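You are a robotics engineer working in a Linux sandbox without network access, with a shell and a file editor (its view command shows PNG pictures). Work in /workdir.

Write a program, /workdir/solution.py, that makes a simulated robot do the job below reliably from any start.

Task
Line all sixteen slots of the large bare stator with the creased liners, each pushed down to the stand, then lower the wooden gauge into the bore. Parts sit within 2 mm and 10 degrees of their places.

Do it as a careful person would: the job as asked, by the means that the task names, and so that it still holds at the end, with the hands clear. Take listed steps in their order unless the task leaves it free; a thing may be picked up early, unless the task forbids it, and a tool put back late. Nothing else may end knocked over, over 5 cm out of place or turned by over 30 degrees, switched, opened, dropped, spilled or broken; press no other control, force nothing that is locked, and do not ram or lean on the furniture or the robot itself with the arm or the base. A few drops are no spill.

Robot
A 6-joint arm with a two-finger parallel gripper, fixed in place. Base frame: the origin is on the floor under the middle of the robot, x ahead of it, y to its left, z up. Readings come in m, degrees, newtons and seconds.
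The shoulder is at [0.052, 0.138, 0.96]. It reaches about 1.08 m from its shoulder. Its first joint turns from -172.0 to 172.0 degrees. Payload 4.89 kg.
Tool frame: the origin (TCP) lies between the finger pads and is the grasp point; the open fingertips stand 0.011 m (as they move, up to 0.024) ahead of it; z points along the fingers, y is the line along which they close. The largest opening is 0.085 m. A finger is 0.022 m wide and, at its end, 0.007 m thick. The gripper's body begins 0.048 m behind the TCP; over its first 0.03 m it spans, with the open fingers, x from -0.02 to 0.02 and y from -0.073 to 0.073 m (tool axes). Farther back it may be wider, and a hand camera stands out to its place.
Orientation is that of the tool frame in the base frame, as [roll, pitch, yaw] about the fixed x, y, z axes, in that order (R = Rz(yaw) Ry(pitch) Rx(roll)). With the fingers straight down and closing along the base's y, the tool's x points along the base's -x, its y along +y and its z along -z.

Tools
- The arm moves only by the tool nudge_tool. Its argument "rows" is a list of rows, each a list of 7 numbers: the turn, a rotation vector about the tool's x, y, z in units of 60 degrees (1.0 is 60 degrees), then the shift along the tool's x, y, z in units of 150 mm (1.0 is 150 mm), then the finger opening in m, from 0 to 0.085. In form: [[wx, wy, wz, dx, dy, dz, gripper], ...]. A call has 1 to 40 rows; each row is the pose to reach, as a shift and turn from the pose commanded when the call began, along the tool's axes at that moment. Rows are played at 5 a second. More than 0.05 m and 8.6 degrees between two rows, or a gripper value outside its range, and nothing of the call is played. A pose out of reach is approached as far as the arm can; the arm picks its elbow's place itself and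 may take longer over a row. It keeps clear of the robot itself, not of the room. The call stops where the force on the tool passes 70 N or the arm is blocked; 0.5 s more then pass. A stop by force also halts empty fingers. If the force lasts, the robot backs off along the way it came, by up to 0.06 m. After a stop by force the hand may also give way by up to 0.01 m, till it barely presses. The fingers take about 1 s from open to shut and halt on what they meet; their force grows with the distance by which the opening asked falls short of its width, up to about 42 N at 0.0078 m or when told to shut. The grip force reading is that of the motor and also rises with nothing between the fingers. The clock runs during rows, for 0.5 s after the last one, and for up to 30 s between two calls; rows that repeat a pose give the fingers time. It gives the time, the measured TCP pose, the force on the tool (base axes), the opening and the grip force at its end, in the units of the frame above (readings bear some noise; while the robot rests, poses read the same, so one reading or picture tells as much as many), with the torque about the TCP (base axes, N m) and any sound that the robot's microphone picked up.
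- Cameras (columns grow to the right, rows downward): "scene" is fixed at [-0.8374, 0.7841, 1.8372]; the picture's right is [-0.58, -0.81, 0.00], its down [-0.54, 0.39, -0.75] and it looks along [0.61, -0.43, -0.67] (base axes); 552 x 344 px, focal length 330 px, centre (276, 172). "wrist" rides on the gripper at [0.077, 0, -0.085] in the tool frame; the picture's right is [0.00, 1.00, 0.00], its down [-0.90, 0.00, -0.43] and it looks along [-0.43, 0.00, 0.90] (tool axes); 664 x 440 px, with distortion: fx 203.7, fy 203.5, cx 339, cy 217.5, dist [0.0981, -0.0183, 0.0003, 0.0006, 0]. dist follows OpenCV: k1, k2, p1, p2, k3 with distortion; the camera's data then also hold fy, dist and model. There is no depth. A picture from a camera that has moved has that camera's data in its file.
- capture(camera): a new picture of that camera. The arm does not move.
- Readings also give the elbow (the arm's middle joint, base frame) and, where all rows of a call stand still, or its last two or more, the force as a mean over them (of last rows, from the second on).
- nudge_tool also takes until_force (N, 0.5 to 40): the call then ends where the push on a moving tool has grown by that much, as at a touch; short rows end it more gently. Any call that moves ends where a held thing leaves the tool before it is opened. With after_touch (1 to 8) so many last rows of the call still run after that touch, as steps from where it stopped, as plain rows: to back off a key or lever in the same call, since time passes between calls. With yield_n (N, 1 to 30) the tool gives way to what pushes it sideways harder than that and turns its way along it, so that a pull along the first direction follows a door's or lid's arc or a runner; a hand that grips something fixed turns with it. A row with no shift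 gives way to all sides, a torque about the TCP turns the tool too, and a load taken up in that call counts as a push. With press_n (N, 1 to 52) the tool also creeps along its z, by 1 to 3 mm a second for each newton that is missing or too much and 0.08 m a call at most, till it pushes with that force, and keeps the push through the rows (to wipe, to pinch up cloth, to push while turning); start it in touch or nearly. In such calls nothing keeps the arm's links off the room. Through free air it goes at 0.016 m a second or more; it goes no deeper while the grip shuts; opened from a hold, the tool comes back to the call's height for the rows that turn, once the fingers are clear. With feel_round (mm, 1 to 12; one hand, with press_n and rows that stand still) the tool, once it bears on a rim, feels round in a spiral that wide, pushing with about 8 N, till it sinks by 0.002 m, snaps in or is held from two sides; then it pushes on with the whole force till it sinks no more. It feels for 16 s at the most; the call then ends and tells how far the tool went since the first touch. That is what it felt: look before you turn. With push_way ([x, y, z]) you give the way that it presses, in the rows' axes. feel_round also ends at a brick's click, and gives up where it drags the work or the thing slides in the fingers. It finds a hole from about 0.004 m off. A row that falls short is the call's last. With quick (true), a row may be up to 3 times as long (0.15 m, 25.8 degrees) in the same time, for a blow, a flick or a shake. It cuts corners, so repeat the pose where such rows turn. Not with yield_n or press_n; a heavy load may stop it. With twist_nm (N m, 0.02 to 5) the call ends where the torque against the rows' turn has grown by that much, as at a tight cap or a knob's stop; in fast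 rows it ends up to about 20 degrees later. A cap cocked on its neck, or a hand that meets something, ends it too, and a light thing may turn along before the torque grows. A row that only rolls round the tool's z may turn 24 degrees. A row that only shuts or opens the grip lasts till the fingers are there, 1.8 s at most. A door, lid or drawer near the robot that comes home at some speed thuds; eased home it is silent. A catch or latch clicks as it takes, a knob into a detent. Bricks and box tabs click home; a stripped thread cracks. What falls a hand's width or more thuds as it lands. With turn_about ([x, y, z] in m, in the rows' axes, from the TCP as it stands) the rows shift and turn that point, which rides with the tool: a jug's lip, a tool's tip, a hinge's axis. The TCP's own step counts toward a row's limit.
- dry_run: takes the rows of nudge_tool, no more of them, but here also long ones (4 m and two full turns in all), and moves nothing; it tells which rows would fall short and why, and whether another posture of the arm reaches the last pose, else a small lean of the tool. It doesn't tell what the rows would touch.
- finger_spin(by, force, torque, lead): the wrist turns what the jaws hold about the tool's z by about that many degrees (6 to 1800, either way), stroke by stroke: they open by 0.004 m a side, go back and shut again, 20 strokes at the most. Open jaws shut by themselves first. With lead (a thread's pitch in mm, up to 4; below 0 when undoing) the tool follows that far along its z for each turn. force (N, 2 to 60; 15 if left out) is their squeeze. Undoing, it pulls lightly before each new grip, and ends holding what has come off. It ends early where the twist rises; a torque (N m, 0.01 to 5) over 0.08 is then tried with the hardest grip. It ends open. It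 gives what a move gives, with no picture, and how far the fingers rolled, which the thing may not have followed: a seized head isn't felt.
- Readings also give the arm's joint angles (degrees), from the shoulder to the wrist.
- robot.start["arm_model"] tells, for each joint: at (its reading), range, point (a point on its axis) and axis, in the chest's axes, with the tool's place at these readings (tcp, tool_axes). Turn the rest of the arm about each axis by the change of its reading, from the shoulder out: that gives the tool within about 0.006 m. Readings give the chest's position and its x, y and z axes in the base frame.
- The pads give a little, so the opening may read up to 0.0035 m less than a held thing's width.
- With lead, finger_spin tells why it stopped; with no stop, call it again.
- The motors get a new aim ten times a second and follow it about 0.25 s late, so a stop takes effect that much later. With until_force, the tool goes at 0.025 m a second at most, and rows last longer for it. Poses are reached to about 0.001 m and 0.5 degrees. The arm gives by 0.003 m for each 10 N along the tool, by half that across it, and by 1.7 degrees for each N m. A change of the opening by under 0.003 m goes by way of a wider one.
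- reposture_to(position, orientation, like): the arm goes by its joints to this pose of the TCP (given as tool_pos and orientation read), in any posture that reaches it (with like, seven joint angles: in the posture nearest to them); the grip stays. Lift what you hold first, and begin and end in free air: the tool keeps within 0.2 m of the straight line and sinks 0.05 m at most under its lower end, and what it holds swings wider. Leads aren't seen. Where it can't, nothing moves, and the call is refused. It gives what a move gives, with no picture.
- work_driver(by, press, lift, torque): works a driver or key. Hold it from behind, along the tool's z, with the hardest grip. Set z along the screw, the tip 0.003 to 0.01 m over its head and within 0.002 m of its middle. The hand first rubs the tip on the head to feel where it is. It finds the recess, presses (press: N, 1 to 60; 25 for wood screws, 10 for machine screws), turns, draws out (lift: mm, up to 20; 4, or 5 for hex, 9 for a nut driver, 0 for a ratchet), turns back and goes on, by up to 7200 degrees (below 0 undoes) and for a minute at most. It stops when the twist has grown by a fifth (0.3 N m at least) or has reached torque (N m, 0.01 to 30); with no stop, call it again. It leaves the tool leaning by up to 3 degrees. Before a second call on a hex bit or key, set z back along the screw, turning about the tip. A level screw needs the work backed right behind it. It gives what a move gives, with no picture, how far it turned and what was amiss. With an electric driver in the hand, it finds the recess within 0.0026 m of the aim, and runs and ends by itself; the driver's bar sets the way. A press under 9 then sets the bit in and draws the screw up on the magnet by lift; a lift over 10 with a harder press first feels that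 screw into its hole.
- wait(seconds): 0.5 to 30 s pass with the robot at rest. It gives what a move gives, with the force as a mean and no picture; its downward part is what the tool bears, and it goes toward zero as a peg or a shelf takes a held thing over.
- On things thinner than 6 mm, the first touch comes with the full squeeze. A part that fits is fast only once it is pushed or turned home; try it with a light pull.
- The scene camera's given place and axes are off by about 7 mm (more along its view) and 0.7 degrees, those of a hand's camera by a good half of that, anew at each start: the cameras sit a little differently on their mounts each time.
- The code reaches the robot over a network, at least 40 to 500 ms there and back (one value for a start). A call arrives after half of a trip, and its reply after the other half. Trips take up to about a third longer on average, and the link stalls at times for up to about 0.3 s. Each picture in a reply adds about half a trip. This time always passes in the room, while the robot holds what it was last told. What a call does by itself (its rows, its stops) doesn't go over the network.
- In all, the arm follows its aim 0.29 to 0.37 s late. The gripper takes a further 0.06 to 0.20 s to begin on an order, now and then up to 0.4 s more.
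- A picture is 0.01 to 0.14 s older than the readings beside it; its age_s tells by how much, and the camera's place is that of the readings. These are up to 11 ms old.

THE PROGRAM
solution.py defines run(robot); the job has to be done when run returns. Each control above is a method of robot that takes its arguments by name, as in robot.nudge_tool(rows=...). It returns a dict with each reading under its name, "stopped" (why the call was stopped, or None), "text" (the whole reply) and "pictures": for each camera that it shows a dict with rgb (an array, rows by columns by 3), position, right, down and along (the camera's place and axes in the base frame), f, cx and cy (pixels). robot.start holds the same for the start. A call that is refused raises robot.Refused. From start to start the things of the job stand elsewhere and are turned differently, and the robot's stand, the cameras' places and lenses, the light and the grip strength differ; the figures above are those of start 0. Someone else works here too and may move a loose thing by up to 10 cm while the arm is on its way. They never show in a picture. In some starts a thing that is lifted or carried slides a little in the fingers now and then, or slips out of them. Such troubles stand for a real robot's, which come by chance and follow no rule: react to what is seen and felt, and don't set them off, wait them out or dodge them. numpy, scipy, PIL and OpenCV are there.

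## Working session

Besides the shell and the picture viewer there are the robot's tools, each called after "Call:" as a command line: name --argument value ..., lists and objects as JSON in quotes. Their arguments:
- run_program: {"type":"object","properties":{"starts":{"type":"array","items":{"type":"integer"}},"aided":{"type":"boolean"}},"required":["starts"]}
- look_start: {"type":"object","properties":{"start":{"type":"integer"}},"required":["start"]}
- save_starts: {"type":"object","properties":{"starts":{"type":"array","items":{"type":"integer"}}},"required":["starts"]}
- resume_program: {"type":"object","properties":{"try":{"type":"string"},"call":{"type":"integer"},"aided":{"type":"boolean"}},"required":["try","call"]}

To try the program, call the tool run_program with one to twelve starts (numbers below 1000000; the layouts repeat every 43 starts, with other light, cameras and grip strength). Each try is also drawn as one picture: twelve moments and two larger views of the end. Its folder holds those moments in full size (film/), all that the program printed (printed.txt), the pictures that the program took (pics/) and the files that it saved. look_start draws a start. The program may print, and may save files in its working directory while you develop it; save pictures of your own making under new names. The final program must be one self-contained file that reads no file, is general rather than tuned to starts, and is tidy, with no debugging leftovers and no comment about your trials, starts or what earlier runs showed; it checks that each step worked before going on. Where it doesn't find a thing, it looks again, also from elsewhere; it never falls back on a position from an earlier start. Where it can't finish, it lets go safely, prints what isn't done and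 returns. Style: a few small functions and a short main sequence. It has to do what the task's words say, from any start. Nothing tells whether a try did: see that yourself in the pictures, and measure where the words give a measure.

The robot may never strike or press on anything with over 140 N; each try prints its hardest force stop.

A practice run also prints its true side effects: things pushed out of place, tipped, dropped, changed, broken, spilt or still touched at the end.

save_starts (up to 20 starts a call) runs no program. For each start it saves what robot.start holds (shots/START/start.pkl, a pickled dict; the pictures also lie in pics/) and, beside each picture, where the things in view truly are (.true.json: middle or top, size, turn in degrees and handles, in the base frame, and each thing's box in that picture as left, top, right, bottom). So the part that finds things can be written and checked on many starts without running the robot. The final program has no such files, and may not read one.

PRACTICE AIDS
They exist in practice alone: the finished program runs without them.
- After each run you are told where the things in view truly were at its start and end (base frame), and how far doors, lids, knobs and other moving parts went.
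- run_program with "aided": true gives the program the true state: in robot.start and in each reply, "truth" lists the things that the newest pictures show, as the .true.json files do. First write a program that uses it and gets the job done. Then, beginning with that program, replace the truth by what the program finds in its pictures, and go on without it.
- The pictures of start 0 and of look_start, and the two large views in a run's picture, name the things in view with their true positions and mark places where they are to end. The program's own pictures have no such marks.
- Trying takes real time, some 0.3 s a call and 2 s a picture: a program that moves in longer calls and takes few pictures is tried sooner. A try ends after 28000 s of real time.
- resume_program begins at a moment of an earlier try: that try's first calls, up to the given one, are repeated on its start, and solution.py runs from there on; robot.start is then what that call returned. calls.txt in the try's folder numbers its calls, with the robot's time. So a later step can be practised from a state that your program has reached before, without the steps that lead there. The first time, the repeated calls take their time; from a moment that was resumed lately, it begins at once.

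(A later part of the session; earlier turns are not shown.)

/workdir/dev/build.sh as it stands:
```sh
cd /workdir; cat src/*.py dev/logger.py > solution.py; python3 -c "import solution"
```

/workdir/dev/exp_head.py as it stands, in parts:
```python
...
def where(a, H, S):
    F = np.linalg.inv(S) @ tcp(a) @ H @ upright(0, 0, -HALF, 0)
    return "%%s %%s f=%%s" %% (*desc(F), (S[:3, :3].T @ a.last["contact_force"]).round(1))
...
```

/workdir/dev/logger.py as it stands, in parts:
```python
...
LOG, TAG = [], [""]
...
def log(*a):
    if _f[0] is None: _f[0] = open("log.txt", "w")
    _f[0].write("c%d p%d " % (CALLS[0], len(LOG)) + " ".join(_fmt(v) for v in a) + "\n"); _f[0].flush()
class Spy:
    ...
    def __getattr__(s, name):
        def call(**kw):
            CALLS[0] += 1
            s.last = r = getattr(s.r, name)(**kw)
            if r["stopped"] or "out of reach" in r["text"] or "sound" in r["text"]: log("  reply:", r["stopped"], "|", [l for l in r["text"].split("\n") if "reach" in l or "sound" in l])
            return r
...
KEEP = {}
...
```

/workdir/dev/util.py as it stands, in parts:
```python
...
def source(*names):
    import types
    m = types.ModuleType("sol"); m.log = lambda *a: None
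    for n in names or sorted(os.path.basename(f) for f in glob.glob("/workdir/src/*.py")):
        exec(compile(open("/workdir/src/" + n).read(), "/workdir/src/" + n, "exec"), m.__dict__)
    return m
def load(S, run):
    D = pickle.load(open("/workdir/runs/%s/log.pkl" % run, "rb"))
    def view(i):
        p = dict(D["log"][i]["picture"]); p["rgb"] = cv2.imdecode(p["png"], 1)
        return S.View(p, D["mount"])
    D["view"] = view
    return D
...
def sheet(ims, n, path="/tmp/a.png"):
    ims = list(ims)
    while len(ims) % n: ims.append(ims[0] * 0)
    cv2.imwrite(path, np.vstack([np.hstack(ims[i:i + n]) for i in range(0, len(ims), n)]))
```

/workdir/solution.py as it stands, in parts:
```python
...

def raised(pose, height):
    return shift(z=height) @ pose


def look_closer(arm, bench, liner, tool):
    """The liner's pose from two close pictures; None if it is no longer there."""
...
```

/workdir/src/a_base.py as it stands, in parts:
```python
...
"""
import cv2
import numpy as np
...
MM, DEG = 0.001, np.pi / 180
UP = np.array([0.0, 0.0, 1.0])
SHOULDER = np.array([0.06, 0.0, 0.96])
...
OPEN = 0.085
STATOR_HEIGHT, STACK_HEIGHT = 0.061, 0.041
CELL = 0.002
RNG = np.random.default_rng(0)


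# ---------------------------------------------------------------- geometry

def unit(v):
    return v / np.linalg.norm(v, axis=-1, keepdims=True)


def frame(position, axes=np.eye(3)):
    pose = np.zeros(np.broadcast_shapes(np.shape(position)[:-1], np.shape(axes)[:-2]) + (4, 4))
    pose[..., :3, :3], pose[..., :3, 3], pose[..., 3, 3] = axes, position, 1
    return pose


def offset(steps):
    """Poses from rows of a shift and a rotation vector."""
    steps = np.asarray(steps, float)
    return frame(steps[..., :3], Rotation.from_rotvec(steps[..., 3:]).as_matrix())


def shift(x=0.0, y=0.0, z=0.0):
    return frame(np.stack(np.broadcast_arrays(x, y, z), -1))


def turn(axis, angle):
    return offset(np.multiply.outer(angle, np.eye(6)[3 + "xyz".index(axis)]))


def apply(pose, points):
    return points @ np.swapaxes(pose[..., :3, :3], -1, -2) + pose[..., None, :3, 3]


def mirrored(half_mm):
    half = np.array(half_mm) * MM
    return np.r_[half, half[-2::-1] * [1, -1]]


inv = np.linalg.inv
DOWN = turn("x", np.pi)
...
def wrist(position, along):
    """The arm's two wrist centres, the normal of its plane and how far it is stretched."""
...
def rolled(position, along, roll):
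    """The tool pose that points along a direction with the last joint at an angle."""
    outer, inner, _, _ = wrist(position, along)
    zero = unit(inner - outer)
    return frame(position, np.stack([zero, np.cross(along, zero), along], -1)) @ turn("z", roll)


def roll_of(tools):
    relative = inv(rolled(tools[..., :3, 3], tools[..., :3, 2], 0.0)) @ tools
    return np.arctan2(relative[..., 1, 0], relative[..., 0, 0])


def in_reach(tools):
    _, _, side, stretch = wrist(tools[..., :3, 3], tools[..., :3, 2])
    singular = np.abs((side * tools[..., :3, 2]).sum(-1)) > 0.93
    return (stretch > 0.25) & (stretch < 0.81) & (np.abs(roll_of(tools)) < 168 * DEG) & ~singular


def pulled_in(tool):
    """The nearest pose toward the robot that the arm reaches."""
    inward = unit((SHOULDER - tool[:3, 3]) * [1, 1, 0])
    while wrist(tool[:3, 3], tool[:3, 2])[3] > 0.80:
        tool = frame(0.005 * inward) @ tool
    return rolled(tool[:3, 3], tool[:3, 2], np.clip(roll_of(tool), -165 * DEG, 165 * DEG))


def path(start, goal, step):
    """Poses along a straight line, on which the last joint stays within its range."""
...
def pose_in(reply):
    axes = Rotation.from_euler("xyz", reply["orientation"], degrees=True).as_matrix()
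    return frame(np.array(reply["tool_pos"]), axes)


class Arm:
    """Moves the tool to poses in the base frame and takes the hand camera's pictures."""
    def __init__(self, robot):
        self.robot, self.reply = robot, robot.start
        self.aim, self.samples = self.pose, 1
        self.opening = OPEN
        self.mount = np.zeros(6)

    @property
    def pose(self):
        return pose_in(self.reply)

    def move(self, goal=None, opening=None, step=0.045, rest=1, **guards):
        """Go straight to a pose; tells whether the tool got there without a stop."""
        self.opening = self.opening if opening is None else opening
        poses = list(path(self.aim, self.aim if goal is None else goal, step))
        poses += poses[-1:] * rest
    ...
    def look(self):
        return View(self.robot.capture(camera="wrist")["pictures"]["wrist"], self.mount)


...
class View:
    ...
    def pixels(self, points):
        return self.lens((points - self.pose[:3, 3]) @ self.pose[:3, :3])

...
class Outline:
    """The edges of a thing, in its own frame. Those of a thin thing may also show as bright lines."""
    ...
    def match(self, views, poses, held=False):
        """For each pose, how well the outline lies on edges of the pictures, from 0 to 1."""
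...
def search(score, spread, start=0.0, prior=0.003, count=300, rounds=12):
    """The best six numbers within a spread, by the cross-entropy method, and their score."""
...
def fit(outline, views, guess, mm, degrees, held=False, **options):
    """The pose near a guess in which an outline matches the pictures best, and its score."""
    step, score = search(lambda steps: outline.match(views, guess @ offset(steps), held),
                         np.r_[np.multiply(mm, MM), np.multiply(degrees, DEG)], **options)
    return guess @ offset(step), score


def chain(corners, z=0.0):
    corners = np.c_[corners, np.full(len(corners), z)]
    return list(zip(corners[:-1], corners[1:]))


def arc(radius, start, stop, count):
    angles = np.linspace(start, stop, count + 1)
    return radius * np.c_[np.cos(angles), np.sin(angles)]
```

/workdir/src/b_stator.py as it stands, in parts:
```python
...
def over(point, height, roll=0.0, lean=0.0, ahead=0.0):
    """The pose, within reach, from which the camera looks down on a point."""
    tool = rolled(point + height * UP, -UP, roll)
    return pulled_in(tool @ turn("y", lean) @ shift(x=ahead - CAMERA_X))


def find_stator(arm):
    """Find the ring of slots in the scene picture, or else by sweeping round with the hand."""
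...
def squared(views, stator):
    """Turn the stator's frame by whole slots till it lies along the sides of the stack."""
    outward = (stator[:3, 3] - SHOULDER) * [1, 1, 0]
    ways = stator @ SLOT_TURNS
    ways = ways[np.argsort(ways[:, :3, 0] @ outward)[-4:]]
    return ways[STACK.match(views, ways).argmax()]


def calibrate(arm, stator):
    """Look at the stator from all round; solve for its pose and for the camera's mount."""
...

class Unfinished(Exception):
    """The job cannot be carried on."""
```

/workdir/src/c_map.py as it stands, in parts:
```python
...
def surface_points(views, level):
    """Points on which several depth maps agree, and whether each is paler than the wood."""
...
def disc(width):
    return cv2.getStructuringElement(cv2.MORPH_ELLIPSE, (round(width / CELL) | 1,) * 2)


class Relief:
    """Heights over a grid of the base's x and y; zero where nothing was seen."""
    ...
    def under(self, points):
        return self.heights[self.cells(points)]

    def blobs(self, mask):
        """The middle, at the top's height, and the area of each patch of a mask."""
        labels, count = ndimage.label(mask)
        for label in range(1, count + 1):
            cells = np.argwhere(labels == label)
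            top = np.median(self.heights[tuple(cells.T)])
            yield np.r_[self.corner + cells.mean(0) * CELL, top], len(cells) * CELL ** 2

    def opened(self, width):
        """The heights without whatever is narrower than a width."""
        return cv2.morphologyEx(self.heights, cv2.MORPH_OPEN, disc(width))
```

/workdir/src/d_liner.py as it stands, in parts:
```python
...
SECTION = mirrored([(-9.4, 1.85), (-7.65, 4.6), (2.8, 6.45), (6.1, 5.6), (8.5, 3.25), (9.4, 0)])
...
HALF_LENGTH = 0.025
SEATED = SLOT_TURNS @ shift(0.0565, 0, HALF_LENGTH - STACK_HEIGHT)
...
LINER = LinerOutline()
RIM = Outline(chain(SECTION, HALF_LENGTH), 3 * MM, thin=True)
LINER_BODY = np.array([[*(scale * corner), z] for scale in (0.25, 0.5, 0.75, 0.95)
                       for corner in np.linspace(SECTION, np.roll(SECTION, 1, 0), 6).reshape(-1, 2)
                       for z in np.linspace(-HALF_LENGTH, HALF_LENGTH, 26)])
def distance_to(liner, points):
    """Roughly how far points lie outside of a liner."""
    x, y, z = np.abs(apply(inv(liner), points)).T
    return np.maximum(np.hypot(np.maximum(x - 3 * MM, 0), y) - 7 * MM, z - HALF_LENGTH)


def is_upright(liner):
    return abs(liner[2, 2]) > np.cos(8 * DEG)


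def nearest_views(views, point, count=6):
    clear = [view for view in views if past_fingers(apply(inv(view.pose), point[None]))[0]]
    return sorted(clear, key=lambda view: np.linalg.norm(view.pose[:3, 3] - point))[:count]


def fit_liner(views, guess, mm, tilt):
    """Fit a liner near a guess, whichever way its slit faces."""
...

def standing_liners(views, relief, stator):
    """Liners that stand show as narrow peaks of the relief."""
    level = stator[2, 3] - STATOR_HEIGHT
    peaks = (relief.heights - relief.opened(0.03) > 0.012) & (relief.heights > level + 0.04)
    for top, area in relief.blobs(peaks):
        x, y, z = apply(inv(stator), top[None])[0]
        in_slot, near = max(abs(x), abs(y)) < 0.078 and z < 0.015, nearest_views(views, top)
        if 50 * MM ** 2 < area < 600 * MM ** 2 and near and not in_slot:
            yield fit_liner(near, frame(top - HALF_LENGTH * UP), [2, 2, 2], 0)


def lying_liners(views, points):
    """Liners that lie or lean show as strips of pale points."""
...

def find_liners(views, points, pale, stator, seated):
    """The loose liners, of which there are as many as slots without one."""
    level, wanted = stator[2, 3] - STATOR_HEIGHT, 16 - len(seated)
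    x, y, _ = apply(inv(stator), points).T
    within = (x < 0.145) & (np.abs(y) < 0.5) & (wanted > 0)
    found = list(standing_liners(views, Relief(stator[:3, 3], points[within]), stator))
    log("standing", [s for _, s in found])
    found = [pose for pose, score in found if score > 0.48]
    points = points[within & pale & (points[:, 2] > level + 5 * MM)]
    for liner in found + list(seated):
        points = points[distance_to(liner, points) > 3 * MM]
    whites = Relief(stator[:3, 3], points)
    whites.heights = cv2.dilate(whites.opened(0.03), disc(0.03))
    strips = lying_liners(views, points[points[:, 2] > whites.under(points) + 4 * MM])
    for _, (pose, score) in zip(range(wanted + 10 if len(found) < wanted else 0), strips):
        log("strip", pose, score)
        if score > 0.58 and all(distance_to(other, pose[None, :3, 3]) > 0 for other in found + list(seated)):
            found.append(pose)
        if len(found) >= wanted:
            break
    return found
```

```bash
cd /workdir; python3 - <<'E'
p='src/a_base.py'; s=open(p).read()
s=s.replace('''RNG = np.random.default_rng(0)

''','''RNG = np.random.default_rng(0)


class Lost(Exception):
    """A thing is not where it was thought to be; the bench has to be looked over again."""


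class Unfinished(Exception):
    """The job cannot be carried on."""

''')
s=s.replace('''def turn(axis, angle):''','''def raised(pose, height):
    return shift(z=height) @ pose


def turn(axis, angle):''')
s=s.replace('''def mirrored(half_mm):''','''def grid(*axes):
    """Every combination of the values, one in a row."""
    return np.stack(np.meshgrid(*axes, indexing="ij"), -1).reshape(-1, len(axes))


def mirrored(half_mm):''')
s=s.replace('''                self.aim, self.samples = self.pose, 1
                return False
''','''                self.aim, self.samples = self.pose, 1
                if "left the tool" in (self.reply["stopped"] or ""):
                    raise Lost("something slipped out of the fingers")
                return False
''')
s=s.replace('''        return pose_in(self.reply)
''','''        return pose_in(self.reply)

    @property
    def width(self):
        return self.reply["gripper_width"]
''')
open(p,'w').write(s)

p='src/b_stator.py'; s=open(p).read()
s=s[:s.index('class Unfinished')]
open(p,'w').write(s)

p='src/d_liner.py'; s=open(p).read()
s=s.replace("score > 0.48]","score > 0.5]").replace("score > 0.58 and","score > 0.62 and")
s=s.replace('''def standing_liners(''','''def slot_rises(views, stator):
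    """How far the liner in each slot stands above its seat; NaN where the slot is empty."""
    rises, steps = [], shift(*grid([-0.7, 0, 0.7], [-0.5, 0, 0.5], np.arange(-4, 42, 2)).T * MM)
    for slot in stator @ SEATED:
        near = nearest_views(views, slot[:3, 3], 8)
        guess = slot @ steps[RIM.match(near, slot @ steps).argmax()]
        rim, score = fit(RIM, near, guess, [0.5, 0.5, 1], [0, 0, 2], count=80, rounds=5)
        rise = rim[2, 3] - slot[2, 3]
        log("  rise", score, rise * 1000) if score < 0.6 or -0.005 < rise < -0.002 or rise > 0.002 else 0
        rises.append(rise if rise > -4 * MM and score > 0.55 else np.nan)
    return np.array(rises)


def standing_liners(''')
s=s.replace('''        x, y, z = apply(inv(stator), top[None])[0]
        in_slot, near = max(abs(x), abs(y)) < 0.078 and z < 0.015, nearest_views(views, top)
        if 50 * MM ** 2 < area < 600 * MM ** 2 and near and not in_slot:
''','''        near = nearest_views(views, top)
        if 30 * MM ** 2 < area < 600 * MM ** 2 and near:
''')
a=s.index('def find_liners(')
s=s[:a]+'''def find_liners(views, points, pale, stator, inserted):
    """The loose liners, of which there are as many as slots without one."""
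    level, liners = stator[2, 3] - STATOR_HEIGHT, list(inserted)

    def keep(pose, score, least):
        log("  seen", pose, score) if least - 0.1 < score < least + 0.08 or (score > least and not is_upright(pose)) else 0
        if score > least and all(distance_to(other, pose[None, :3, 3]) > 0 for other in liners):
            liners.append(pose)

    x, y, _ = apply(inv(stator), points).T
    within = (x < 0.145) & (np.abs(y) < 0.5)
    for pose, score in standing_liners(views, Relief(stator[:3, 3], points[within]), level):
        keep(pose, score, 0.5)
    points = points[within & pale & (points[:, 2] > level + 5 * MM)]
    for liner in liners:
        points = points[distance_to(liner, points) > 3 * MM]
    whites = Relief(stator[:3, 3], points)
    whites.heights = cv2.dilate(whites.opened(0.03), disc(0.03))
    strips = lying_liners(views, points[points[:, 2] > whites.under(points) + 4 * MM])
    for _ in range(16 - len(liners) + 12):
        if len(liners) < 16:
            keep(*next(strips, (None, 0)), 0.62)
    return liners[len(inserted):]


'''
s=s.replace('''def standing_liners(views, relief, stator):
    """Liners that stand show as narrow peaks of the relief."""
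    level = stator[2, 3] - STATOR_HEIGHT
''','''def standing_liners(views, relief, level):
    """Liners that stand show as narrow peaks of the relief."""
''')
open(p,'w').write(s)
E
cat > src/e_bench.py <<'E'
# ---------------------------------------------------------------- room for the hand

def block(x, y, z, step):
    """A grid of points, in mm, that fills a box and its mirror image across the grip."""
    points = grid(*[np.linspace(a, b, int(np.ceil((b - a) / step)) + 1) for a, b in (x, y, z)]) * MM
    return np.r_[points, points * [1, -1, 1]]


TIP = 0.024
SLACK = 4 * MM
FINGERS = np.r_[block((-11, 11), (0.1, 11.5), (6, 24), 4), block((-11, 11), (0.1, 17.5), (-13, 6), 6),
                block((-20, 20), (0.1, 36), (-32, -13.5), 10)]
HOUSING = np.r_[block((-20, 20), (0, 73), (-78, -40), 15), block((-38, 38), (0, 38), (-200, -75), 20),
                block((45, 100), (0, 24), (-115, -72), 12)]
JOINT = np.array([[*xy, z] for radius, z in ((0.06, -0.02), (0.04, -0.06)) for xy in arc(radius, 0, 2 * np.pi, 16)])


def drawn_back(width):
    """The fingers swing on links, so their tips draw back as they open."""
    return 0.057 - np.sqrt(0.057 ** 2 - (width / 2 - 0.006) ** 2)


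def hand_points(tools, widths):
    """Points of the wrist and of the hand, its fingers a little wider than what they grip."""
    widths = np.broadcast_to(widths, len(tools))[:, None, None]
    fingers = FINGERS + widths / 2 * np.sign(FINGERS) * [0, 1, 0] - drawn_back(widths) * UP
    outer, inner, side, _ = wrist(tools[:, :3, 3], tools[:, :3, 2])
    joints = [centre[:, None] + JOINT for centre in (outer, inner, inner - 0.134 * side)]
    return np.concatenate([apply(tools, fingers), apply(tools, HOUSING), *joints], 1)


class Bench:
    """What a survey shows: loose liners, lined slots and the height of everything else."""

    def __init__(self, views, stator):
        self.views, self.stator, self.level = views, stator, stator[2, 3] - STATOR_HEIGHT
        self.slots, self.rises = stator @ SEATED, slot_rises(views, stator)
        points, pale = surface_points(views, self.level)
        self.liners = find_liners(views, points, pale, stator, self.inserted())
        for liner in self.liners + self.inserted():
            points = points[distance_to(liner, points) > 4 * MM]
        self.relief = Relief(stator[:3, 3], points)
        self.fill_gaps()

    def fill_gaps(self):
        """Small gaps are as high as their edges; what was not seen at the back is taken to rise steeply."""
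        heights = self.relief.heights
        gap, nearest = ndimage.distance_transform_edt(heights == 0, CELL, return_indices=True)
        heights = np.where(heights < self.level + 7 * MM, self.level, heights)[tuple(nearest)]
        places = self.relief.corner + np.moveaxis(np.indices(gap.shape), 0, -1) * CELL
        behind = (places - self.stator[:2, 3]) @ self.stator[:2, 0] > 0.14
        self.solid = gap < 0.015
        self.relief.heights = np.float32(np.where(behind, heights + 3 * gap, np.where(self.solid, heights, self.level)))

    @property
    def empty(self):
        return np.isnan(self.rises)

    def inserted(self):
        return list(raised(self.slots, self.rises)[~self.empty])

    def heights(self, without=None):
        heights = self.relief.heights.copy()
        for liner in self.liners + self.inserted():
            if liner is not without:
                body = np.float32(apply(liner, LINER_BODY))
                np.maximum.at(heights, self.relief.cells(body), body[:, 2])
        return heights

    def room(self, tools, widths, without=None):
        """For each tool pose, 0 where it does not fit, up to 4 where it is 6 mm from everything."""
        room, heights = np.zeros(len(tools), int), self.heights(without)
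        margins = [cv2.dilate(heights, disc(width)) for width in (0, 0.004, 0.008, 0.012)]
        usable = np.flatnonzero(in_reach(tools) & in_reach(raised(tools, 0.06)))
        for first in range(0, len(usable), 500):
            part = usable[first:first + 500]
            points = hand_points(tools[part], np.broadcast_to(widths, len(tools))[part])
            cells = self.relief.cells(points)
            room[part] = sum((points[..., 2] > margin[cells] + 0.5 * MM).all(1) for margin in margins)
        return room

    def free_spots(self):
        """Places on the bare bench, well inside its edges, the roomiest in front of the stator first."""
        spots = apply(self.stator, grid(np.arange(-0.24, 0.1, 0.015), np.arange(-0.3, 0.3, 0.015), [-STATOR_HEIGHT]))
        clear, inside = (ndimage.distance_transform_edt(mask, CELL)[self.relief.cells(spots)]
                         for mask in (self.heights() < self.level + MM, self.solid))
        away = np.linalg.norm(spots - apply(self.stator, np.array([[-0.17, 0, -STATOR_HEIGHT]])), axis=1)
        order = np.argsort(0.1 * away - np.minimum(clear, 0.055))
        return spots[order[((clear > 0.018) & (inside > 0.06))[order]]][:25]

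    def viewpoint(self, point, height, roll, ahead=0.0):
        """A pose with room for the open hand from which the camera looks down on a point."""
        tools = np.array([over(point, height + higher, np.clip(roll + more * DEG, -2.8, 2.8), ahead=ahead)
                          for higher in (0, 0.02, 0.05, 0.1) for more in (0, 60, -60, 120, -120)])
        return tools[self.room(raised(tools, -0.008), OPEN).argmax()]


def survey(arm, stator):
    """Three zigzag rows of pictures over the bench; each survey is placed a little differently."""
    views, jitter = [], RNG.uniform(-0.02, 0.02, 2)
    TAG[0] = "survey"
    for x, roll, way in ((-0.31, 0, 1), (-0.14, 0, -1), (0.05, 165 * DEG, 1)):
        for k, y in enumerate(np.linspace(-0.31, 0.31, 15)[::way]):
            place = apply(stator, np.array([[*(jitter + [x + 0.028 * (k % 2 - 0.5), y]), 0]]))[0]
            arm.move(over(place, 0.105, roll), OPEN)
            views.append(arm.look())
    TAG[0] = ""
    return views


def travel(arm, bench, goal, opening=None, load=np.zeros((0, 3))):
    """Rise, cross over as low as is safe and come down to a pose. A load is given as points."""
    ceiling = np.maximum(cv2.dilate(bench.heights(), disc(0.03)), bench.level + 0.066) + 0.012
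    for height in np.arange(0.84, 1.0, 0.01):
        ends = [raised(pose, max(0, height - pose[2, 3])) for pose in (arm.aim, goal)]
        ends = [pose if in_reach(pose) else pulled_in(pose) for pose in ends]
        tools = np.r_[ends[:1], path(*ends, 0.02)]
        points = np.concatenate([hand_points(tools, max(arm.opening, opening or 0)), apply(tools, load)], 1)
        if (points[..., 2] > ceiling[bench.relief.cells(points)]).all():
            break
    for pose, width in ((ends[0], None), (ends[1], opening), (goal, opening)):
        if not np.allclose(pose, arm.aim, atol=2 * MM) and not arm.move(pose, width):
            log("  blocked", pose, arm.pose)
            raise Lost("the arm did not get where it should")


E
cat > src/f_plan.py <<'E'
# ---------------------------------------------------------------- choosing grips

Pick = namedtuple("Pick", "cost liner grip width")


def across_pads(grips):
    """Where the middle of a liner lies between the pads, and how wide it is there."""
    across = apply(grips, np.c_[SECTION, np.zeros(len(SECTION))])[..., 1]
    return (across.max(-1) + across.min(-1)) / 2, np.ptp(across, axis=-1) + 0.7 * MM


def side_grips(step, pitches, holds, depths):
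    """Grips on the walls: the liner's pose in the tool's frame, its width there and a cost.

    The first value of each list is the one preferred. Pads that close at a slant to the
    walls would turn the liner, so such grips cost more.
    """
    spin, pitch, hold, depth, aside = grid(np.arange(0, 360, step), pitches, holds, depths, [0, -0.005, 0.005]).T
    grips = inv(shift(z=HALF_LENGTH - hold) @ turn("z", spin * DEG) @ DOWN @ shift(aside)
                @ turn("y", pitch * DEG) @ shift(z=depth - TIP))
    middles, widths = across_pads(grips)
    slant = np.interp(np.abs((spin + 90) % 180 - 90), [0, 10, 15, 35, 45, 60, 75], [1.5, 1.5, 5, 5, 1, 0.3, 0])
    costs = slant + abs(pitch - pitches[0]) / 12 + 100 * abs(hold - holds[0]) + 300 * (abs(depth - depths[0]) + abs(aside))
    return shift(y=-middles) @ grips, widths, costs


def end_grips():
    """Grips on both ends, for a liner that lies close beside something."""
    spin, depth, aside = grid(np.arange(0, 360, 10), [0.005, 0.002, 0], np.arange(-0.008, 0.009, 0.002)).T
    tools = turn("z", spin * DEG) @ turn("x", np.pi / 2) @ shift(aside, 0, depth - TIP + drawn_back(2 * HALF_LENGTH))
    return inv(tools), np.full(len(tools), 2 * HALF_LENGTH), 1.5 + 100 * abs(aside) - 300 * depth


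FROM_ABOVE = side_grips(15, [0, -12, 12, -24, 24], [0.015, 0.011], [0])
FROM_ASIDE = side_grips(10, [68, 76, 60, 50, 38], [0.012, 0.007], [0.002, -0.001, 0.006])
ANYHOW = [np.concatenate(both) for both in zip(side_grips(10, [90, 75, 105], [0.025, 0.014, 0.004], [0.005, 0.002]),
                                               end_grips())]
HEADINGS = turn("z", np.arange(0, 360, 15) * DEG)
STANDING = raised(HEADINGS, HALF_LENGTH)
LYING = np.concatenate([raised(HEADINGS, 0.0065) @ turn("y", np.pi / 2) @ turn("z", side * DEG) for side in (90, -90)])


def ranked_picks(bench, liner, family):
    """The grips of a family that fit on a liner where it is, at either end, the best first."""
    picks = []
    for pose in (liner, liner @ DOWN):
        tools = pose @ inv(family[0])
        sensible = (tools[:, 2, 2] < -0.64) & (np.abs(tools[:, 2, 1]) < 0.45) & (pose[2, 2] > -0.3)
        tools, grips, widths, costs = (each[sensible] for each in (tools, *family))
        costs = (costs + np.array([np.inf, 5, 2.5, 1, 0])[bench.room(tools, widths, without=liner)]
                 + 2 * (1 + tools[:, 2, 2]) + 8 * np.abs(tools[:, 2, 1]) + 0.1 * np.abs(roll_of(tools)))
        picks += [Pick(cost + RNG.uniform(0, 0.2), pose, *hold) for cost, *hold in zip(costs, grips, widths) if cost < np.inf]
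    return sorted(picks, key=lambda pick: pick.cost)


def choose_slot(bench, grip):
    """The farthest empty slot that a liner held like this can reach."""
    tools = bench.slots @ inv(grip)
    usable = bench.empty & in_reach(raised(tools, 0.02)) & in_reach(raised(tools, 0.07))
    distances = np.linalg.norm(bench.slots[:, :3, 3] - SHOULDER, axis=1)
    return int((distances * usable).argmax()) if usable.any() else None


def choose_spot(bench, grip, width, attitudes):
    """A pose in which a held liner can be put on the bench with the wrist at ease."""
    poses = (frame(bench.free_spots())[:, None] @ attitudes).reshape(-1, 4, 4)
    tools = raised(poses, 2 * MM) @ inv(grip)
    room = bench.room(tools, width + 0.01)
    twist = np.abs((wrist(tools[:, :3, 3], tools[:, :3, 2])[2] * tools[:, :3, 2]).sum(-1))
    costs = (np.arange(len(poses)) / len(attitudes) / 25 + twist ** 2 + 0.1 * np.abs(roll_of(tools))
             + 3 * tools[:, 2, 2] - room)
    return poses[np.where(room > 1, costs, np.inf).argmin()] if (room > 1).any() else None


def plan(bench, liner):
    """The best pick for a liner, and how to put it down for another grip if it cannot go into a slot."""
    picks = ranked_picks(bench, liner, FROM_ABOVE)
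    direct = [pick for pick in picks[:60] if choose_slot(bench, pick.grip) is not None]
    options = [(pick, None) for pick in direct[:1]]
    for detour, family, attitudes in ((3, FROM_ABOVE, STANDING), (3, FROM_ASIDE, STANDING), (6, ANYHOW, LYING)):
        if all(pick.cost > detour for pick, _ in options):
            picks = (pick for pick in ranked_picks(bench, liner, family)[:12]
                     if choose_spot(bench, pick.grip, pick.width, attitudes) is not None)
            options += [(pick._replace(cost=pick.cost + detour), attitudes) for pick in islice(picks, 1)]
    return min(options, key=lambda option: option[0].cost, default=None)


def next_job(bench):
    """Standing liners come first, the farthest of them while all slots are open to it."""
    jobs = []
    for liner in sorted(bench.liners, key=lambda pose: (not is_upright(pose), -np.linalg.norm(pose[:3, 3] - SHOULDER))):
        jobs += [(*job, liner) for job in [plan(bench, liner)] if job]
        if jobs and jobs[-1][0].cost < 4:
            break
    return min(jobs, key=lambda job: job[0].cost, default=None)


E
sed -i 's/^import cv2$/from collections import namedtuple\nfrom itertools import islice\n\nimport cv2/' src/a_base.py
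python3 - <<'E'
s=open('/workdir/src/g_act.py').read()
open('/workdir/dev/old_act.py','w').write(s)
E
cat > src/g_act.py <<'E'
# ---------------------------------------------------------------- handling liners

def look_closer(arm, bench, pick):
    """The liner's pose from two close pictures."""
    views, tool = [], pick.liner @ inv(pick.grip)
    for pose in (bench.viewpoint(pick.liner[:3, 3], 0.085, roll_of(tool)), raised(tool, 0.06)):
        travel(arm, bench, pose, OPEN)
        views.append(arm.look())
    tilt = 0 if abs(pick.liner[2, 2]) > 0.9999 else 3
    liner, score = fit(LINER, views, pick.liner, [1.2, 1.2, 1.5], [tilt, tilt, 5])
    log("closer", score, inv(pick.liner) @ liner)
    if score < 0.55:
        raise Lost("a liner is no longer where it was")
    return liner


def pinched(grips):
    """The same grips with the liner midway between the pads."""
    return shift(y=-np.where(np.abs(grips[..., 1, 2]) > 0.7, grips[..., 1, 3], across_pads(grips)[0])) @ grips


def pick_up(arm, bench, pick):
    """Grip a liner and lift it; gives its pose in the tool's frame."""
    liner = look_closer(arm, bench, pick)
    tool = liner @ inv(pick.grip)
    arm.move(raised(tool, 0.03), pick.width + 2 * SLACK, rest=2)
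    if not arm.move(raised(tool, -MM), step=3 * MM, rest=2, until_force=3):
        log("  touch", (arm.pose[2, 3] - tool[2, 3]) * 1000)
        if arm.pose[2, 3] - tool[2, 3] > 3 * MM:
            raise Lost("the fingers came down on something")
        arm.move(raised(arm.aim, MM + drawn_back(pick.width + 2 * SLACK) - drawn_back(pick.width)))
    grip = pinched(inv(arm.pose) @ liner)
    arm.move(opening=0.0, rest=2)
    log("pick", (inv(tool) @ arm.pose)[:3, 3] * 1000, "width", arm.width * 1000, pick.width * 1000, arm.reply["gripper_force"])
    if abs(arm.width - pick.width) > 7 * MM or not arm.move(raised(arm.aim, 0.03), step=0.015):
        raise Lost("a grip on a liner failed")
    return grip


def in_hand(arm, grip, sure=2 * MM):
    """See where the held liner has slid to. One picture tells little of its depth, which is known so surely."""
    if arm.width < 6 * MM:
        raise Lost("a liner slipped out of the fingers")
    view, tool, pads = arm.look(), arm.pose, shift(z=0.015)

    def slid(steps):
        turned = pinched(grip @ turn("z", steps[..., 5]))
        return pads @ offset(steps * [1, 1, 1, 1, 1, 0]) @ inv(pads) @ turned

    def score(steps):
        grips = slid(steps)
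        doubts = np.c_[steps[:, 1:] / [0.5 * MM, sure, DEG, 2 * DEG, 3 * DEG],
                       (across_pads(grips)[1] - arm.width) / (0.4 * MM)]
        return LINER.match([view], tool @ grips, held=True) - 0.003 * np.minimum(doubts ** 2, 25).sum(1)

    starts = grid(np.arange(-14, 15) * MM, [0], np.arange(-1, 4) * 1.5 * sure, [0], [-0.07, 0, 0.07], np.arange(-4, 5) / 6)
    step, merit = max((search(score, [MM, 0.4 * MM, sure / 2, 0.7 * DEG, 2 * DEG, 4 * DEG], start, 0.001, 150, 10)
                       for start in starts[np.argsort(-score(starts))[:4]]), key=lambda found: found[1])
    log("in hand", merit, step[:3] * 1000, step[3:] / DEG, "w", arm.width * 1000, slid(step))
    return slid(step)


def carry(arm, bench, grip, liner):
    """Bring the held liner to a pose; gives its pose in the tool's frame on arrival."""
    travel(arm, bench, liner @ inv(grip), load=apply(grip, LINER_BODY[::25]))
    return in_hand(arm, grip) if arm.width < 0.03 else grip


def insert(arm, bench, grip, slot):
    """Lower the held liner into a slot; tells whether it went in, and its pose in the tool's frame."""
    mouth = raised(slot, STACK_HEIGHT)
    grip = carry(arm, bench, grip, raised(mouth, 0.025))
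    for miss in (0, 0, 1.3, -1.3, 2.6, -2.6):
        tool = mouth @ inv(grip) @ shift(miss * MM)
        depth = min(0.022, apply(tool, FINGERS)[:, 2].min() - bench.stator[2, 3] - 0.012)
        if not in_reach(tool) or depth < 0.008:
            break
        if arm.move(raised(tool, 0.005), step=5 * MM, until_force=4):
            arm.move(raised(tool, -depth), step=2 * MM, until_force=5)
        sunk = tool[2, 3] - arm.pose[2, 3]
        log("  insert", miss, (inv(mouth) @ arm.pose @ grip @ [0, 0, -HALF_LENGTH, 1] + [0, 0, HALF_LENGTH, 0])[:3] * 1000, depth * 1000, arm.reply["contact_force"])
        if sunk > min(0.012, depth - 2 * MM):
            return True, grip
        arm.move(raised(tool, 0.022 - min(sunk, 0)), step=0.01)
        # The height at which it met the stator's face tells how deep it lies in the fingers.
        grip = in_hand(arm, inv(tool) @ raised(tool @ grip, sunk + MM), sure=MM)
    return False, grip


def push_home(arm, bench, index):
    """Press a liner down with shut fingers till its top is felt at the seated height."""
    top, rise = bench.slots[index, :3, 3] + HALF_LENGTH * UP, bench.rises[index]
    tool = frame(top, arm.aim[:3, :3] if arm.aim[2, 2] < -0.85 else rolled(top, -UP, 0.0)[:3, :3])
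    tool = tool @ shift(0.008 * np.clip(-20 * tool[2, 0], -1, 1), 0, -TIP)
    if np.linalg.norm((arm.aim - tool)[:2, 3]) > 0.03:
        travel(arm, bench, raised(tool, rise + 0.012), 0.0)
    arm.move(raised(tool, rise + 0.008), 0.0, rest=3)
    for force in (6, 20):
        touched = not arm.move(raised(tool, -0.004 - force * 0.3 * MM), step=2.5 * MM, until_force=force)
        bench.rises[index] = max(0, arm.pose[2, 3] - tool[2, 3])
        log("  push", touched, (arm.pose[2, 3] - tool[2, 3]) * 1000)
        if bench.rises[index] < 2 * MM:
            break
    arm.move(raised(arm.aim, 0.025))
    if not touched:
        raise Lost("a liner was not felt in its slot")


def put_down(arm, bench, grip, width, attitudes):
    """Put the held liner on a free spot; gives its pose there."""
    spot = choose_spot(bench, grip, width, attitudes)
    if spot is None:
        raise Lost("there is no free spot for a liner")
    tool = spot @ inv(carry(arm, bench, grip, raised(spot, 0.03)))
    if arm.move(raised(tool, 0.008), step=5 * MM, until_force=3):
        arm.move(raised(tool, -0.012), step=1.5 * MM, until_force=2)
    log("  put", (arm.pose[2, 3] - tool[2, 3]) * 1000, spot, "tool", tool, roll_of(tool) / DEG)
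    arm.move(opening=width + 0.014, rest=3)
    arm.move(raised(arm.aim, 0.04), step=0.01)
    views = []
    for ahead in (0, 0.06):
        travel(arm, bench, bench.viewpoint(spot[:3, 3], 0.085, 0, ahead), OPEN)
        views.append(arm.look())
    liner, score = fit_liner(views, spot, [3, 3, 2], 0 if is_upright(spot) else 4)
    log("  stood", score, inv(spot) @ liner)
    if score < 0.62:
        raise Lost("a liner did not stay as it was put")
    return liner


def line_slots(arm, bench):
    """Put the loose liners into the empty slots and push each one home."""
    for _ in range(60):
        if not bench.empty.any():
            return
        job = next_job(bench)
        if job is None:
            break
        pick, attitudes, liner = job
        log("job", pick.liner, "cost", pick.cost, "kind", None if attitudes is None else len(attitudes), "tool", pick.liner @ inv(pick.grip))
        grip = pick_up(arm, bench, pick)
        bench.liners = [other for other in bench.liners if other is not liner]
        index, inside = choose_slot(bench, pick.grip), False
        if attitudes is None:
            inside, grip = insert(arm, bench, grip, bench.slots[index])
        if inside:
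            bench.rises[index] = (arm.pose @ grip)[2, 3] - bench.slots[index, 2, 3]
            arm.move(opening=pick.width + 0.01, rest=2)
            arm.move(raised(arm.aim, 0.025))
            push_home(arm, bench, index)
            log("LINED", index, (~bench.empty).sum())
        else:
            bench.liners.append(put_down(arm, bench, grip, pick.width, STANDING if attitudes is None else attitudes))
    raise Lost(f"{bench.empty.sum()} slots are still empty")


def views_around(arm, bench, point, height):
    views = []
    for roll in (-150, -50, 50, 150):
        travel(arm, bench, bench.viewpoint(point, height, roll * DEG, ahead=0.02), OPEN)
        views.append(arm.look())
    return views


def check_slots(arm, bench):
    """See that all sixteen liners are down on the stand, and push those that are not."""
    for _ in range(3):
        bench.rises = slot_rises(views_around(arm, bench, bench.stator[:3, 3], 0.07), bench.stator)
        log("CHECK", bench.rises * 1000)
        if (bench.rises < 1.8 * MM).all():
            return
        for index in np.flatnonzero(bench.rises >= 1.8 * MM):
            push_home(arm, bench, index)
    raise Lost("not all liners are down on the stand")


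E
cat > src/h_gauge.py <<'E'
# ---------------------------------------------------------------- gauge

GAUGE = Outline(chain(arc(0.0435, 0, 2 * np.pi, 48), 0.0425) + chain(arc(0.0135, 0, 2 * np.pi, 24), 0.0723), 0.01)
MISSES = [(0, 0), (0, 0), (1, 0), (-1, 0), (0, 1), (0, -1), (1, 1), (-1, -1), (1, -1), (-1, 1)]


def find_gauge(arm, bench):
    """The gauge shows as a round plateau; its frame lies in the middle of its foot."""
    plateau = np.abs(bench.relief.opened(0.06) - bench.level - 0.045) < 0.006
    fits = [fit(GAUGE, nearest_views(bench.views, top), frame(np.r_[top[:2], bench.level]), [3, 3, 0], [0, 0, 0])
            for top, _ in bench.relief.blobs(plateau) if nearest_views(bench.views, top)]
    gauge, score = max(fits, key=lambda found: found[1], default=(None, 0))
    log("gauge", gauge, score)
    if score > 0.4:
        gauge, score = fit(GAUGE, views_around(arm, bench, gauge[:3, 3], 0.135), gauge, [1.5, 1.5, 0], [0, 0, 0])
    log("gauge closer", gauge, score)
    if score < 0.4:
        raise Lost("the gauge was not found")
    return gauge


def set_gauge(arm, bench):
    """Lift the gauge by its handle and lower it into the bore, down to the stand."""
    gauge, floor = find_gauge(arm, bench), raised(bench.stator, -STACK_HEIGHT)
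    ways = [rolled(gauge[:3, 3] + 0.075 * UP, -UP, 0.0) @ shift(z=TIP) @ turn("y", lean * DEG) @ shift(z=-TIP)
            for lean in (0, -8, -16, -24)]
    tool = next((way for way in ways if in_reach(raised(way, 0.09))), ways[-1])
    travel(arm, bench, raised(tool, 0.035), 0.045)
    arm.move(tool, step=4 * MM, rest=2, until_force=4)
    grip = inv(arm.pose) @ gauge
    grip[1, 3] = 0
    arm.move(opening=0.0, rest=3)
    log("gauge grip", arm.width, grip)
    if not 0.02 < arm.width < 0.031:
        raise Lost("the grip on the gauge failed")
    floor[:3, :3] = (rolled(floor[:3, 3], -UP, 0.0) @ inv(rolled(gauge[:3, 3], -UP, 0.0)) @ gauge)[:3, :3]
    foot = np.c_[arc(0.044, 0, 2 * np.pi, 24), np.zeros(25)]
    travel(arm, bench, raised(floor, 0.06) @ inv(grip), load=apply(grip, foot))
    view = arm.look()
    seen, score = fit(GAUGE, [view], arm.pose @ grip, [1, 1, 1], [1, 1, 0], held=True)
    log("gauge in hand", score, inv(arm.pose @ grip) @ seen)
    for miss in MISSES:
        tool = floor @ shift(*np.multiply(miss, 1.2 * MM)) @ inv(grip)
        arm.move(raised(tool, 0.046), step=4 * MM, until_force=6)
        arm.move(raised(tool, -0.005), step=2 * MM, until_force=10)
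        log("  gauge insert", (inv(floor) @ arm.pose @ grip)[:3, 3] * 1000, arm.reply["contact_force"])
        if arm.pose[2, 3] - tool[2, 3] < 2.5 * MM:
            arm.move(opening=0.045, rest=3)
            arm.move(raised(arm.aim, 0.05))
            views_around(arm, bench, bench.stator[:3, 3], 0.115)
            return
        arm.move(raised(tool, 0.047), step=5 * MM)
    raise Unfinished("the gauge did not go into the bore")


E
cat > src/i_main.py <<'E'
# ---------------------------------------------------------------- the job

def let_go(arm):
    """Set down whatever is held, open the fingers and lift the hand clear."""
    if arm.opening == 0 and arm.width > 5 * MM:
        with suppress(Lost):
            arm.move(raised(arm.aim, -0.15), step=3 * MM, until_force=3)
    arm.move(opening=min(OPEN, max(arm.opening, arm.width + 0.01)), rest=2)
    clear = raised(arm.aim, max(0, 0.92 - arm.aim[2, 3]))
    arm.move(clear if in_reach(clear) else pulled_in(clear), step=0.02)


def work(arm, stator):
    """Go as far as the job goes from one survey of the bench."""
    bench = Bench(survey(arm, stator), stator)
    log("SURVEY", len(bench.liners), (~bench.empty).sum())
    line_slots(arm, bench)
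    check_slots(arm, bench)
    set_gauge(arm, bench)


def run(robot):
    arm = Arm(robot)
    TAG[0] = "cal"
    try:
        stator = calibrate(arm, find_stator(arm))
        KEEP.update(stator=stator, mount=arm.mount); log("stator", stator)
        for _ in range(ROUNDS):
            try:
                work(arm, stator)
                break
            except Lost as trouble:
                print(f"Looking again: {trouble}.")
                log("LOST", trouble)
                let_go(arm)
        else:
            raise Unfinished("too many rounds")
        print("All sixteen slots are lined and the gauge is in the bore.")
    except (Unfinished, robot.Refused) as trouble:
        print(f"Not done: {trouble}.")
    let_go(arm)
E
sed -i 's/^from itertools import islice$/from contextlib import suppress\nfrom itertools import islice/; s/^CELL = 0.002$/CELL = 0.002\nROUNDS = 5/' src/a_base.py
sed -i 's/if r\["stopped"\] or "out of reach"/if (r["stopped"] and "as much as was asked" not in r["stopped"]) or "out of reach"/' dev/logger.py
sh dev/build.sh
cat > dev/sim1.py <<'E'
from util import *
S=source(); S.TAG=['']
exec(open('/workdir/dev/logger.py').read().split('def _fmt')[0].split('LOG, TAG')[0]); 
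def fmt(v): return "<%s z%s x%s>" % ((v[:3, 3] * 1000).round(0), v[:3, 2].round(2), v[:3, 0].round(2))
D=load(S,sys.argv[1]); k=int(sys.argv[2]) if len(sys.argv)>2 else 0
idx=[i for i,l in enumerate(D['log']) if l['tag']=='survey'][45*k:45*k+45]; V=[D['view'](i) for i in idx]; st=S.squared([D['view'](i) for i in range(1,11)],D['stator'])
b=S.Bench(V,st); print(len(b.liners),b.rises)
for n in range(30):
    t=time.time(); job=S.next_job(b)
    if job is None: print('none',len(b.liners)); break
    pick,att,liner=job; tool=pick.liner@S.inv(pick.grip)
    print('%.1fs'%(time.time()-t),fmt(liner),'cost %.1f'%pick.cost,None if att is None else len(att),'w %.0f'%(pick.width*1000),fmt(tool))
    b.liners=[o for o in b.liners if o is not liner]
    if att is None: b.rises[S.choose_slot(b,pick.grip)]=0
    else:
        sp=S.choose_spot(b,pick.grip,pick.width,att); b.liners.append(sp); print('    spot',S.apply(S.inv(st),sp[None,:3,3])[0],fmt(sp@S.inv(pick.grip)),np.degrees(S.roll_of(sp@S.inv(pick.grip))))
    if not b.empty.any(): break
E
cd dev; python3 sim1.py 014_start27 2; python3 sim1.py 013_start26 | tail -16
```

```text
1 [ 0.  0.  0.  0.  0.  0.  0. nan nan nan nan  0.  0.  0.  0.  0.]
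none 1
0.1s <[236. 478. 766.] z[0. 0. 1.] x[ 1.   -0.01  0.  ]> cost 0.1 None w 20 <[236. 478. 800.] z[-0.  0. -1.] x[-0.01 -1.    0.  ]>
0.1s <[412. 324. 767.] z[0. 0. 1.] x[ 0.8  -0.59  0.  ]> cost 0.1 None w 19 <[412. 324. 801.] z[-0.  0. -1.] x[-0.78 -0.62  0.  ]>
0.1s <[183. 462. 767.] z[0. 0. 1.] x[-0.16 -0.99  0.  ]> cost 0.2 None w 19 <[183. 462. 801.] z[-0.  0. -1.] x[-0.99 -0.1  -0.  ]>
0.1s <[292. 319. 766.] z[0. 0. 1.] x[-0.74 -0.68  0.  ]> cost 0.2 None w 19 <[292. 319. 800.] z[ 0.  0. -1.] x[-0.46  0.89  0.  ]>
3.6s <[220. 502. 748.] z[ 0.21  0.98 -0.03] x[ 0.98 -0.21  0.06]> cost 5.6 24 w 20 <[218. 484. 773.] z[-0.06  0.23 -0.97] x[-0.23 -0.95 -0.21]>
    spot [-0.19 -0.04 -0.04] <[220. 463. 784.] z[ 0.33 -0.91 -0.24] x[ 0.08 -0.23  0.97]> -10.659249552926891
0.1s <[229. 440. 765.] z[0. 0. 1.] x[0.87 0.5  0.  ]> cost 0.1 None w 19 <[228. 440. 799.] z[-0. -0. -1.] x[ 0.26 -0.97  0.  ]>
3.2s <[247. 398. 751.] z[-1.   -0.1  -0.01] x[-0.07  0.75 -0.66]> cost 5.7 24 w 18 <[226. 396. 776.] z[ 0.38  0.02 -0.92] x[-0.92 -0.1  -0.38]>
    spot [-0.21 -0.04 -0.04] <[243. 432. 786.] z[-0.92 -0.08 -0.37] x[-0.37 -0.03  0.93]> 12.319127617440135
0.1s <[218. 430. 765.] z[0. 0. 1.] x[-0.71  0.71  0.  ]> cost 0.0 None w 20 <[218. 430. 799.] z[-0.  0. -1.] x[-0.71 -0.71  0.  ]>
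3.1s <[142. 517. 751.] z[-0.06  1.    0.  ] x[-0.31 -0.02 -0.95]> cost 8.0 24 w 13 <[147. 499. 777.] z[-0.15  0.24 -0.96] x[ 0.03 -0.97 -0.24]>
    spot [-0.21 -0.04 -0.04] <[213. 456. 783.] z[ 0.17 -0.96 -0.24] x[ 0.04 -0.24  0.97]> -8.069968556660129
0.1s <[218. 430. 765.] z[0. 0. 1.] x[-0. -1.  0.]> cost 0.1 None w 19 <[218. 430. 799.] z[-0.  0. -1.] x[-0.97 -0.26 -0.  ]>
2.2s <[150. 565. 752.] z[-0.89  0.45 -0.01] x[ 0.12  0.23 -0.97]> cost 7.0 24 w 13 <[166. 555. 776.] z[-0.17  0.18 -0.97] x[ 0.88 -0.42 -0.23]>
    spot [-0.21 -0.04 -0.04] <[210. 453. 784.] z[ 0.33 -0.91 -0.24] x[ 0.08 -0.23  0.97]> -10.455712905060137
0.2s <[218. 430. 765.] z[0. 0. 1.] x[ 0.5  -0.87  0.  ]> cost 0.1 None w 20 <[218. 430. 799.] z[-0.  0. -1.] x[-0.87 -0.5   0.  ]>
```

```bash
cd /workdir; python3 - <<'E'
p='src/e_bench.py'; s=open(p).read()
s=s.replace('''    """Points of the wrist and of the hand, its fingers a little wider than what they grip."""''','''    """Points of the fingers, a little wider than what they grip, and of the rest, a little lower than it is."""''')
s=s.replace('''    return np.concatenate([apply(tools, fingers), apply(tools, HOUSING), *joints], 1)''','''    return np.hstack([apply(tools, fingers), np.hstack([apply(tools, HOUSING), *joints]) - 6 * MM * UP])''')
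open(p,'w').write(s)
E
cd dev; cat > sim2.py <<'E'
from util import *
S=source(); S.TAG=['']; globals().update({k:v for k,v in S.__dict__.items() if not k.startswith('__') and k not in('load','truth','sheet','source')})
def fmt(v): return "<%s z%s x%s>" % ((v[:3, 3] * 1000).round(0), v[:3, 2].round(2), v[:3, 0].round(2))
D=load(S,sys.argv[1]); k=int(sys.argv[2])
idx=[i for i,l in enumerate(D['log']) if l['tag']=='survey'][45*k:45*k+45]; V=[D['view'](i) for i in idx]; st=D['stator']
b=Bench(V,st); L=b.liners[-1]; print(fmt(L),fmt(inv(st)@L))
for fam in (FROM_ASIDE,ANYHOW):
    p=ranked_picks(b,L,fam); print(len(p),[(round(k.cost,1),k.width) for k in p[:5]])
g=grid(np.arange(0.05,-0.05,-0.002),np.arange(0.04,-0.04,-0.002),[0]); P=apply(frame(L[:3,3],st[:3,:3]),g)
np.set_printoptions(threshold=99999,linewidth=250)
print(np.int32(np.rint((b.relief.under(P)-b.level)*1000)).reshape(50,40)[::2])
v=nearest_views(V,L[:3,3],4); ims=[]
for w in v:
    x,y=np.int32(w.pixels(L[:3,3])); ims.append(cv2.resize(cv2.getRectSubPix(w.rgb[...,::-1].copy(),(120,120),(float(x),float(y))),None,fx=3,fy=3))
sheet(ims,4)
E
python3 sim2.py 014_start27 2
```

```text
<[156. 660. 747.] z[0.75 0.66 0.01] x[ 0.66 -0.75 -0.03]> <[-92. 112. -54.] z[ 1.   -0.07  0.01] x[-0.07 -1.   -0.03]>
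0 []
0 []
[[18 18 18 18 18 18 18 18 18 18 18 18 18 18 16 16 16 14 12 10 10 10  8  8  8  8  8  8  8 20 22 22 24 24 24 24 26 26 62 64]
 [18 18 18 18 18 18 18 18 18 18 18 18 18 16 16 16 16 12 10 10 10  8  8  0  8  8  8  8  8  8 22 22 22 22 22 22 22 28 62 64]
 [18 18 18 18 18 18 18 18 18 18 18 18 18 16 16 16 16 14 10 10  8  8  0  0  0  0  0  0  0  8 22 22 22 22 22 24 24 28 62 64]
 [18 18 18 18 18 18 18 18 18 18 18 18 18 16 16 16 16 12 10 10  8  8  0  0  0  0  0  0  8 20 22 22 22 24 24 24 24 24 62 64]
 [18 18 18 18 18 18 18 18 18 18 18 18 18 16 16 16 12  0  8  8  8  0  0  0  0  0  0  8  8 10 22 22 22 22 24 24 24 26 62 62]
 [18 18 18 18 18 18 18 18 18 18 18 18 16 16 16 16  8  8  8  0  0  0  0  0  0  0  0  0  8 12 12 22 22 22 22 24 24 24 30 62]
 [20 20 20 20 18 18 18 18 18 18 18 18 18 16 16 16 16  8  8  0  0  0  0  0  0  0  0  0  8  8 22 22 22 22 22 24 24 24 32 32]
 [20 20 20 22 30 28 18 18 18 18 18 18 16 16 16 14 16 14 14  0  0  0  0  0  0  8  0  8  8 20 22 22 22 22 22 22 24 24 24 24]
 [20 30 30 32 32 30 28 18 18 18 18 18 16 16 16 14 14 14 14 14 14  0  0  8  8  8  8  8  8  8 20 22 22 22 22 24 24 24 24 24]
 [20 20 30 30 30 30 22 18 18 18 18 18 16 16 16 16 14 14 14 14 14  8  8  8  8  8  8  8  8  8 20 22 22 22 22 22 22 22 24 24]
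 [18 20 20 20 20 18 18 18 18 18 18 18 16 16 14 14 14 14 14 14 14 10 10 10 10 10 10 10 10 18 20 22 22 22 22 22 22 22 22 22]
 [18 18 18 18 18 18 18 18 18 18 18 18 16 16 14 14 14 14 14 14 14 10 10 10 10 10 10 10 10 10 20 22 22 22 22 22 22 22 22 22]
 [18 18 18 18 18 18 18 18 16 18 16 16 16 16 16 16 16 16 16 16 16  0  0  0  0  0  8  8  8 18 20 20 22 22 22 22 22 22 22 22]
 [18 18 18 18 18 18 16 16 16 16 16 16 16 16 14 14 14 14 14 14  0  0  0  0  0  0  0  8  8  8  8 20 20 18 18 20 20 20 20 20]
 [18 18 18 18 18 18 18 18 16 16 16 16 16 16 14 14 14 14 14 14  0  0  0  0  0  0  0  0  0  0  0  0  0  8  8  0  8  8  0  0]
 [18 18 18 18 18 18 18 18 16 16 16 16 16 16 16 14 16 14 14 14  0  0  0  0  0  0  0  0  8  8  0  0  0  0  0  0  0  0  0  0]
 [18 18 18 18 18 18 18 18 18 16 16 16 16 16 16 16 16 16 16 16  0  0  0  0  0  0  0  8  0  0  0  0  0  0  0  0  0  0  0  0]
 [18 18 18 18 18 18 18 18 18 16 16 16 16 16 16 16 16 16 16  0  0  0  0  0  0  0  0  0  0  0  0  0  0  0  0  0  0  0  0  0]
 [18 18 18 18 18 18 18 18 18 16 16 16 16 16 16 16 16  8  8  0  0  0  0  0  0  0  0  0  0  0  0  0  0  0  0  0  0  0  0  0]
 [20 32 32 32 30 18 18 18 18 18 18 16 16 16 14  0  0  0  8  0  0  0  0  0  0  0  0  0  0  0  0  0  0  0  0  0  0  0  0  0]
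 [28 32 30 30 30 18 18 18 18 18 16 16 16 14 12  0  0  0  8  0  0  0  0  0  0  0  0  0  0  0  0  0  0  0  0  0  0  0  0  0]
 [26 20 28 28 18 18 18 18 18 18 16 16 16 14 12  0  0  0  0  0  0  0  0  0  0  0  0  0  0  0  0  0  0  0  0  0  0  0  0  0]
 [18 18 18 18 18 18 18 18 16 16 16 16 16 16 12  0  0  0  0  0  0  0  0  0  0  0  0  0  0  0  0  0  0  0  0  0  0  0  0  0]
 [18 18 18 18 18 18 18 18 18 16 16 16 16 14  0  0  0  0  0  0  0  0  0  0  0  0  0  0  0  0  0  0  0  0  0  0  0  0  0  0]
 [18 18 18 18 18 18 18 16 16 16 16 16 14 14  0  0  0  0  0  0  0  0  0  0  0  0  0  0  0  0  0  0  0  0  0  0  0  0  0  0]]
```

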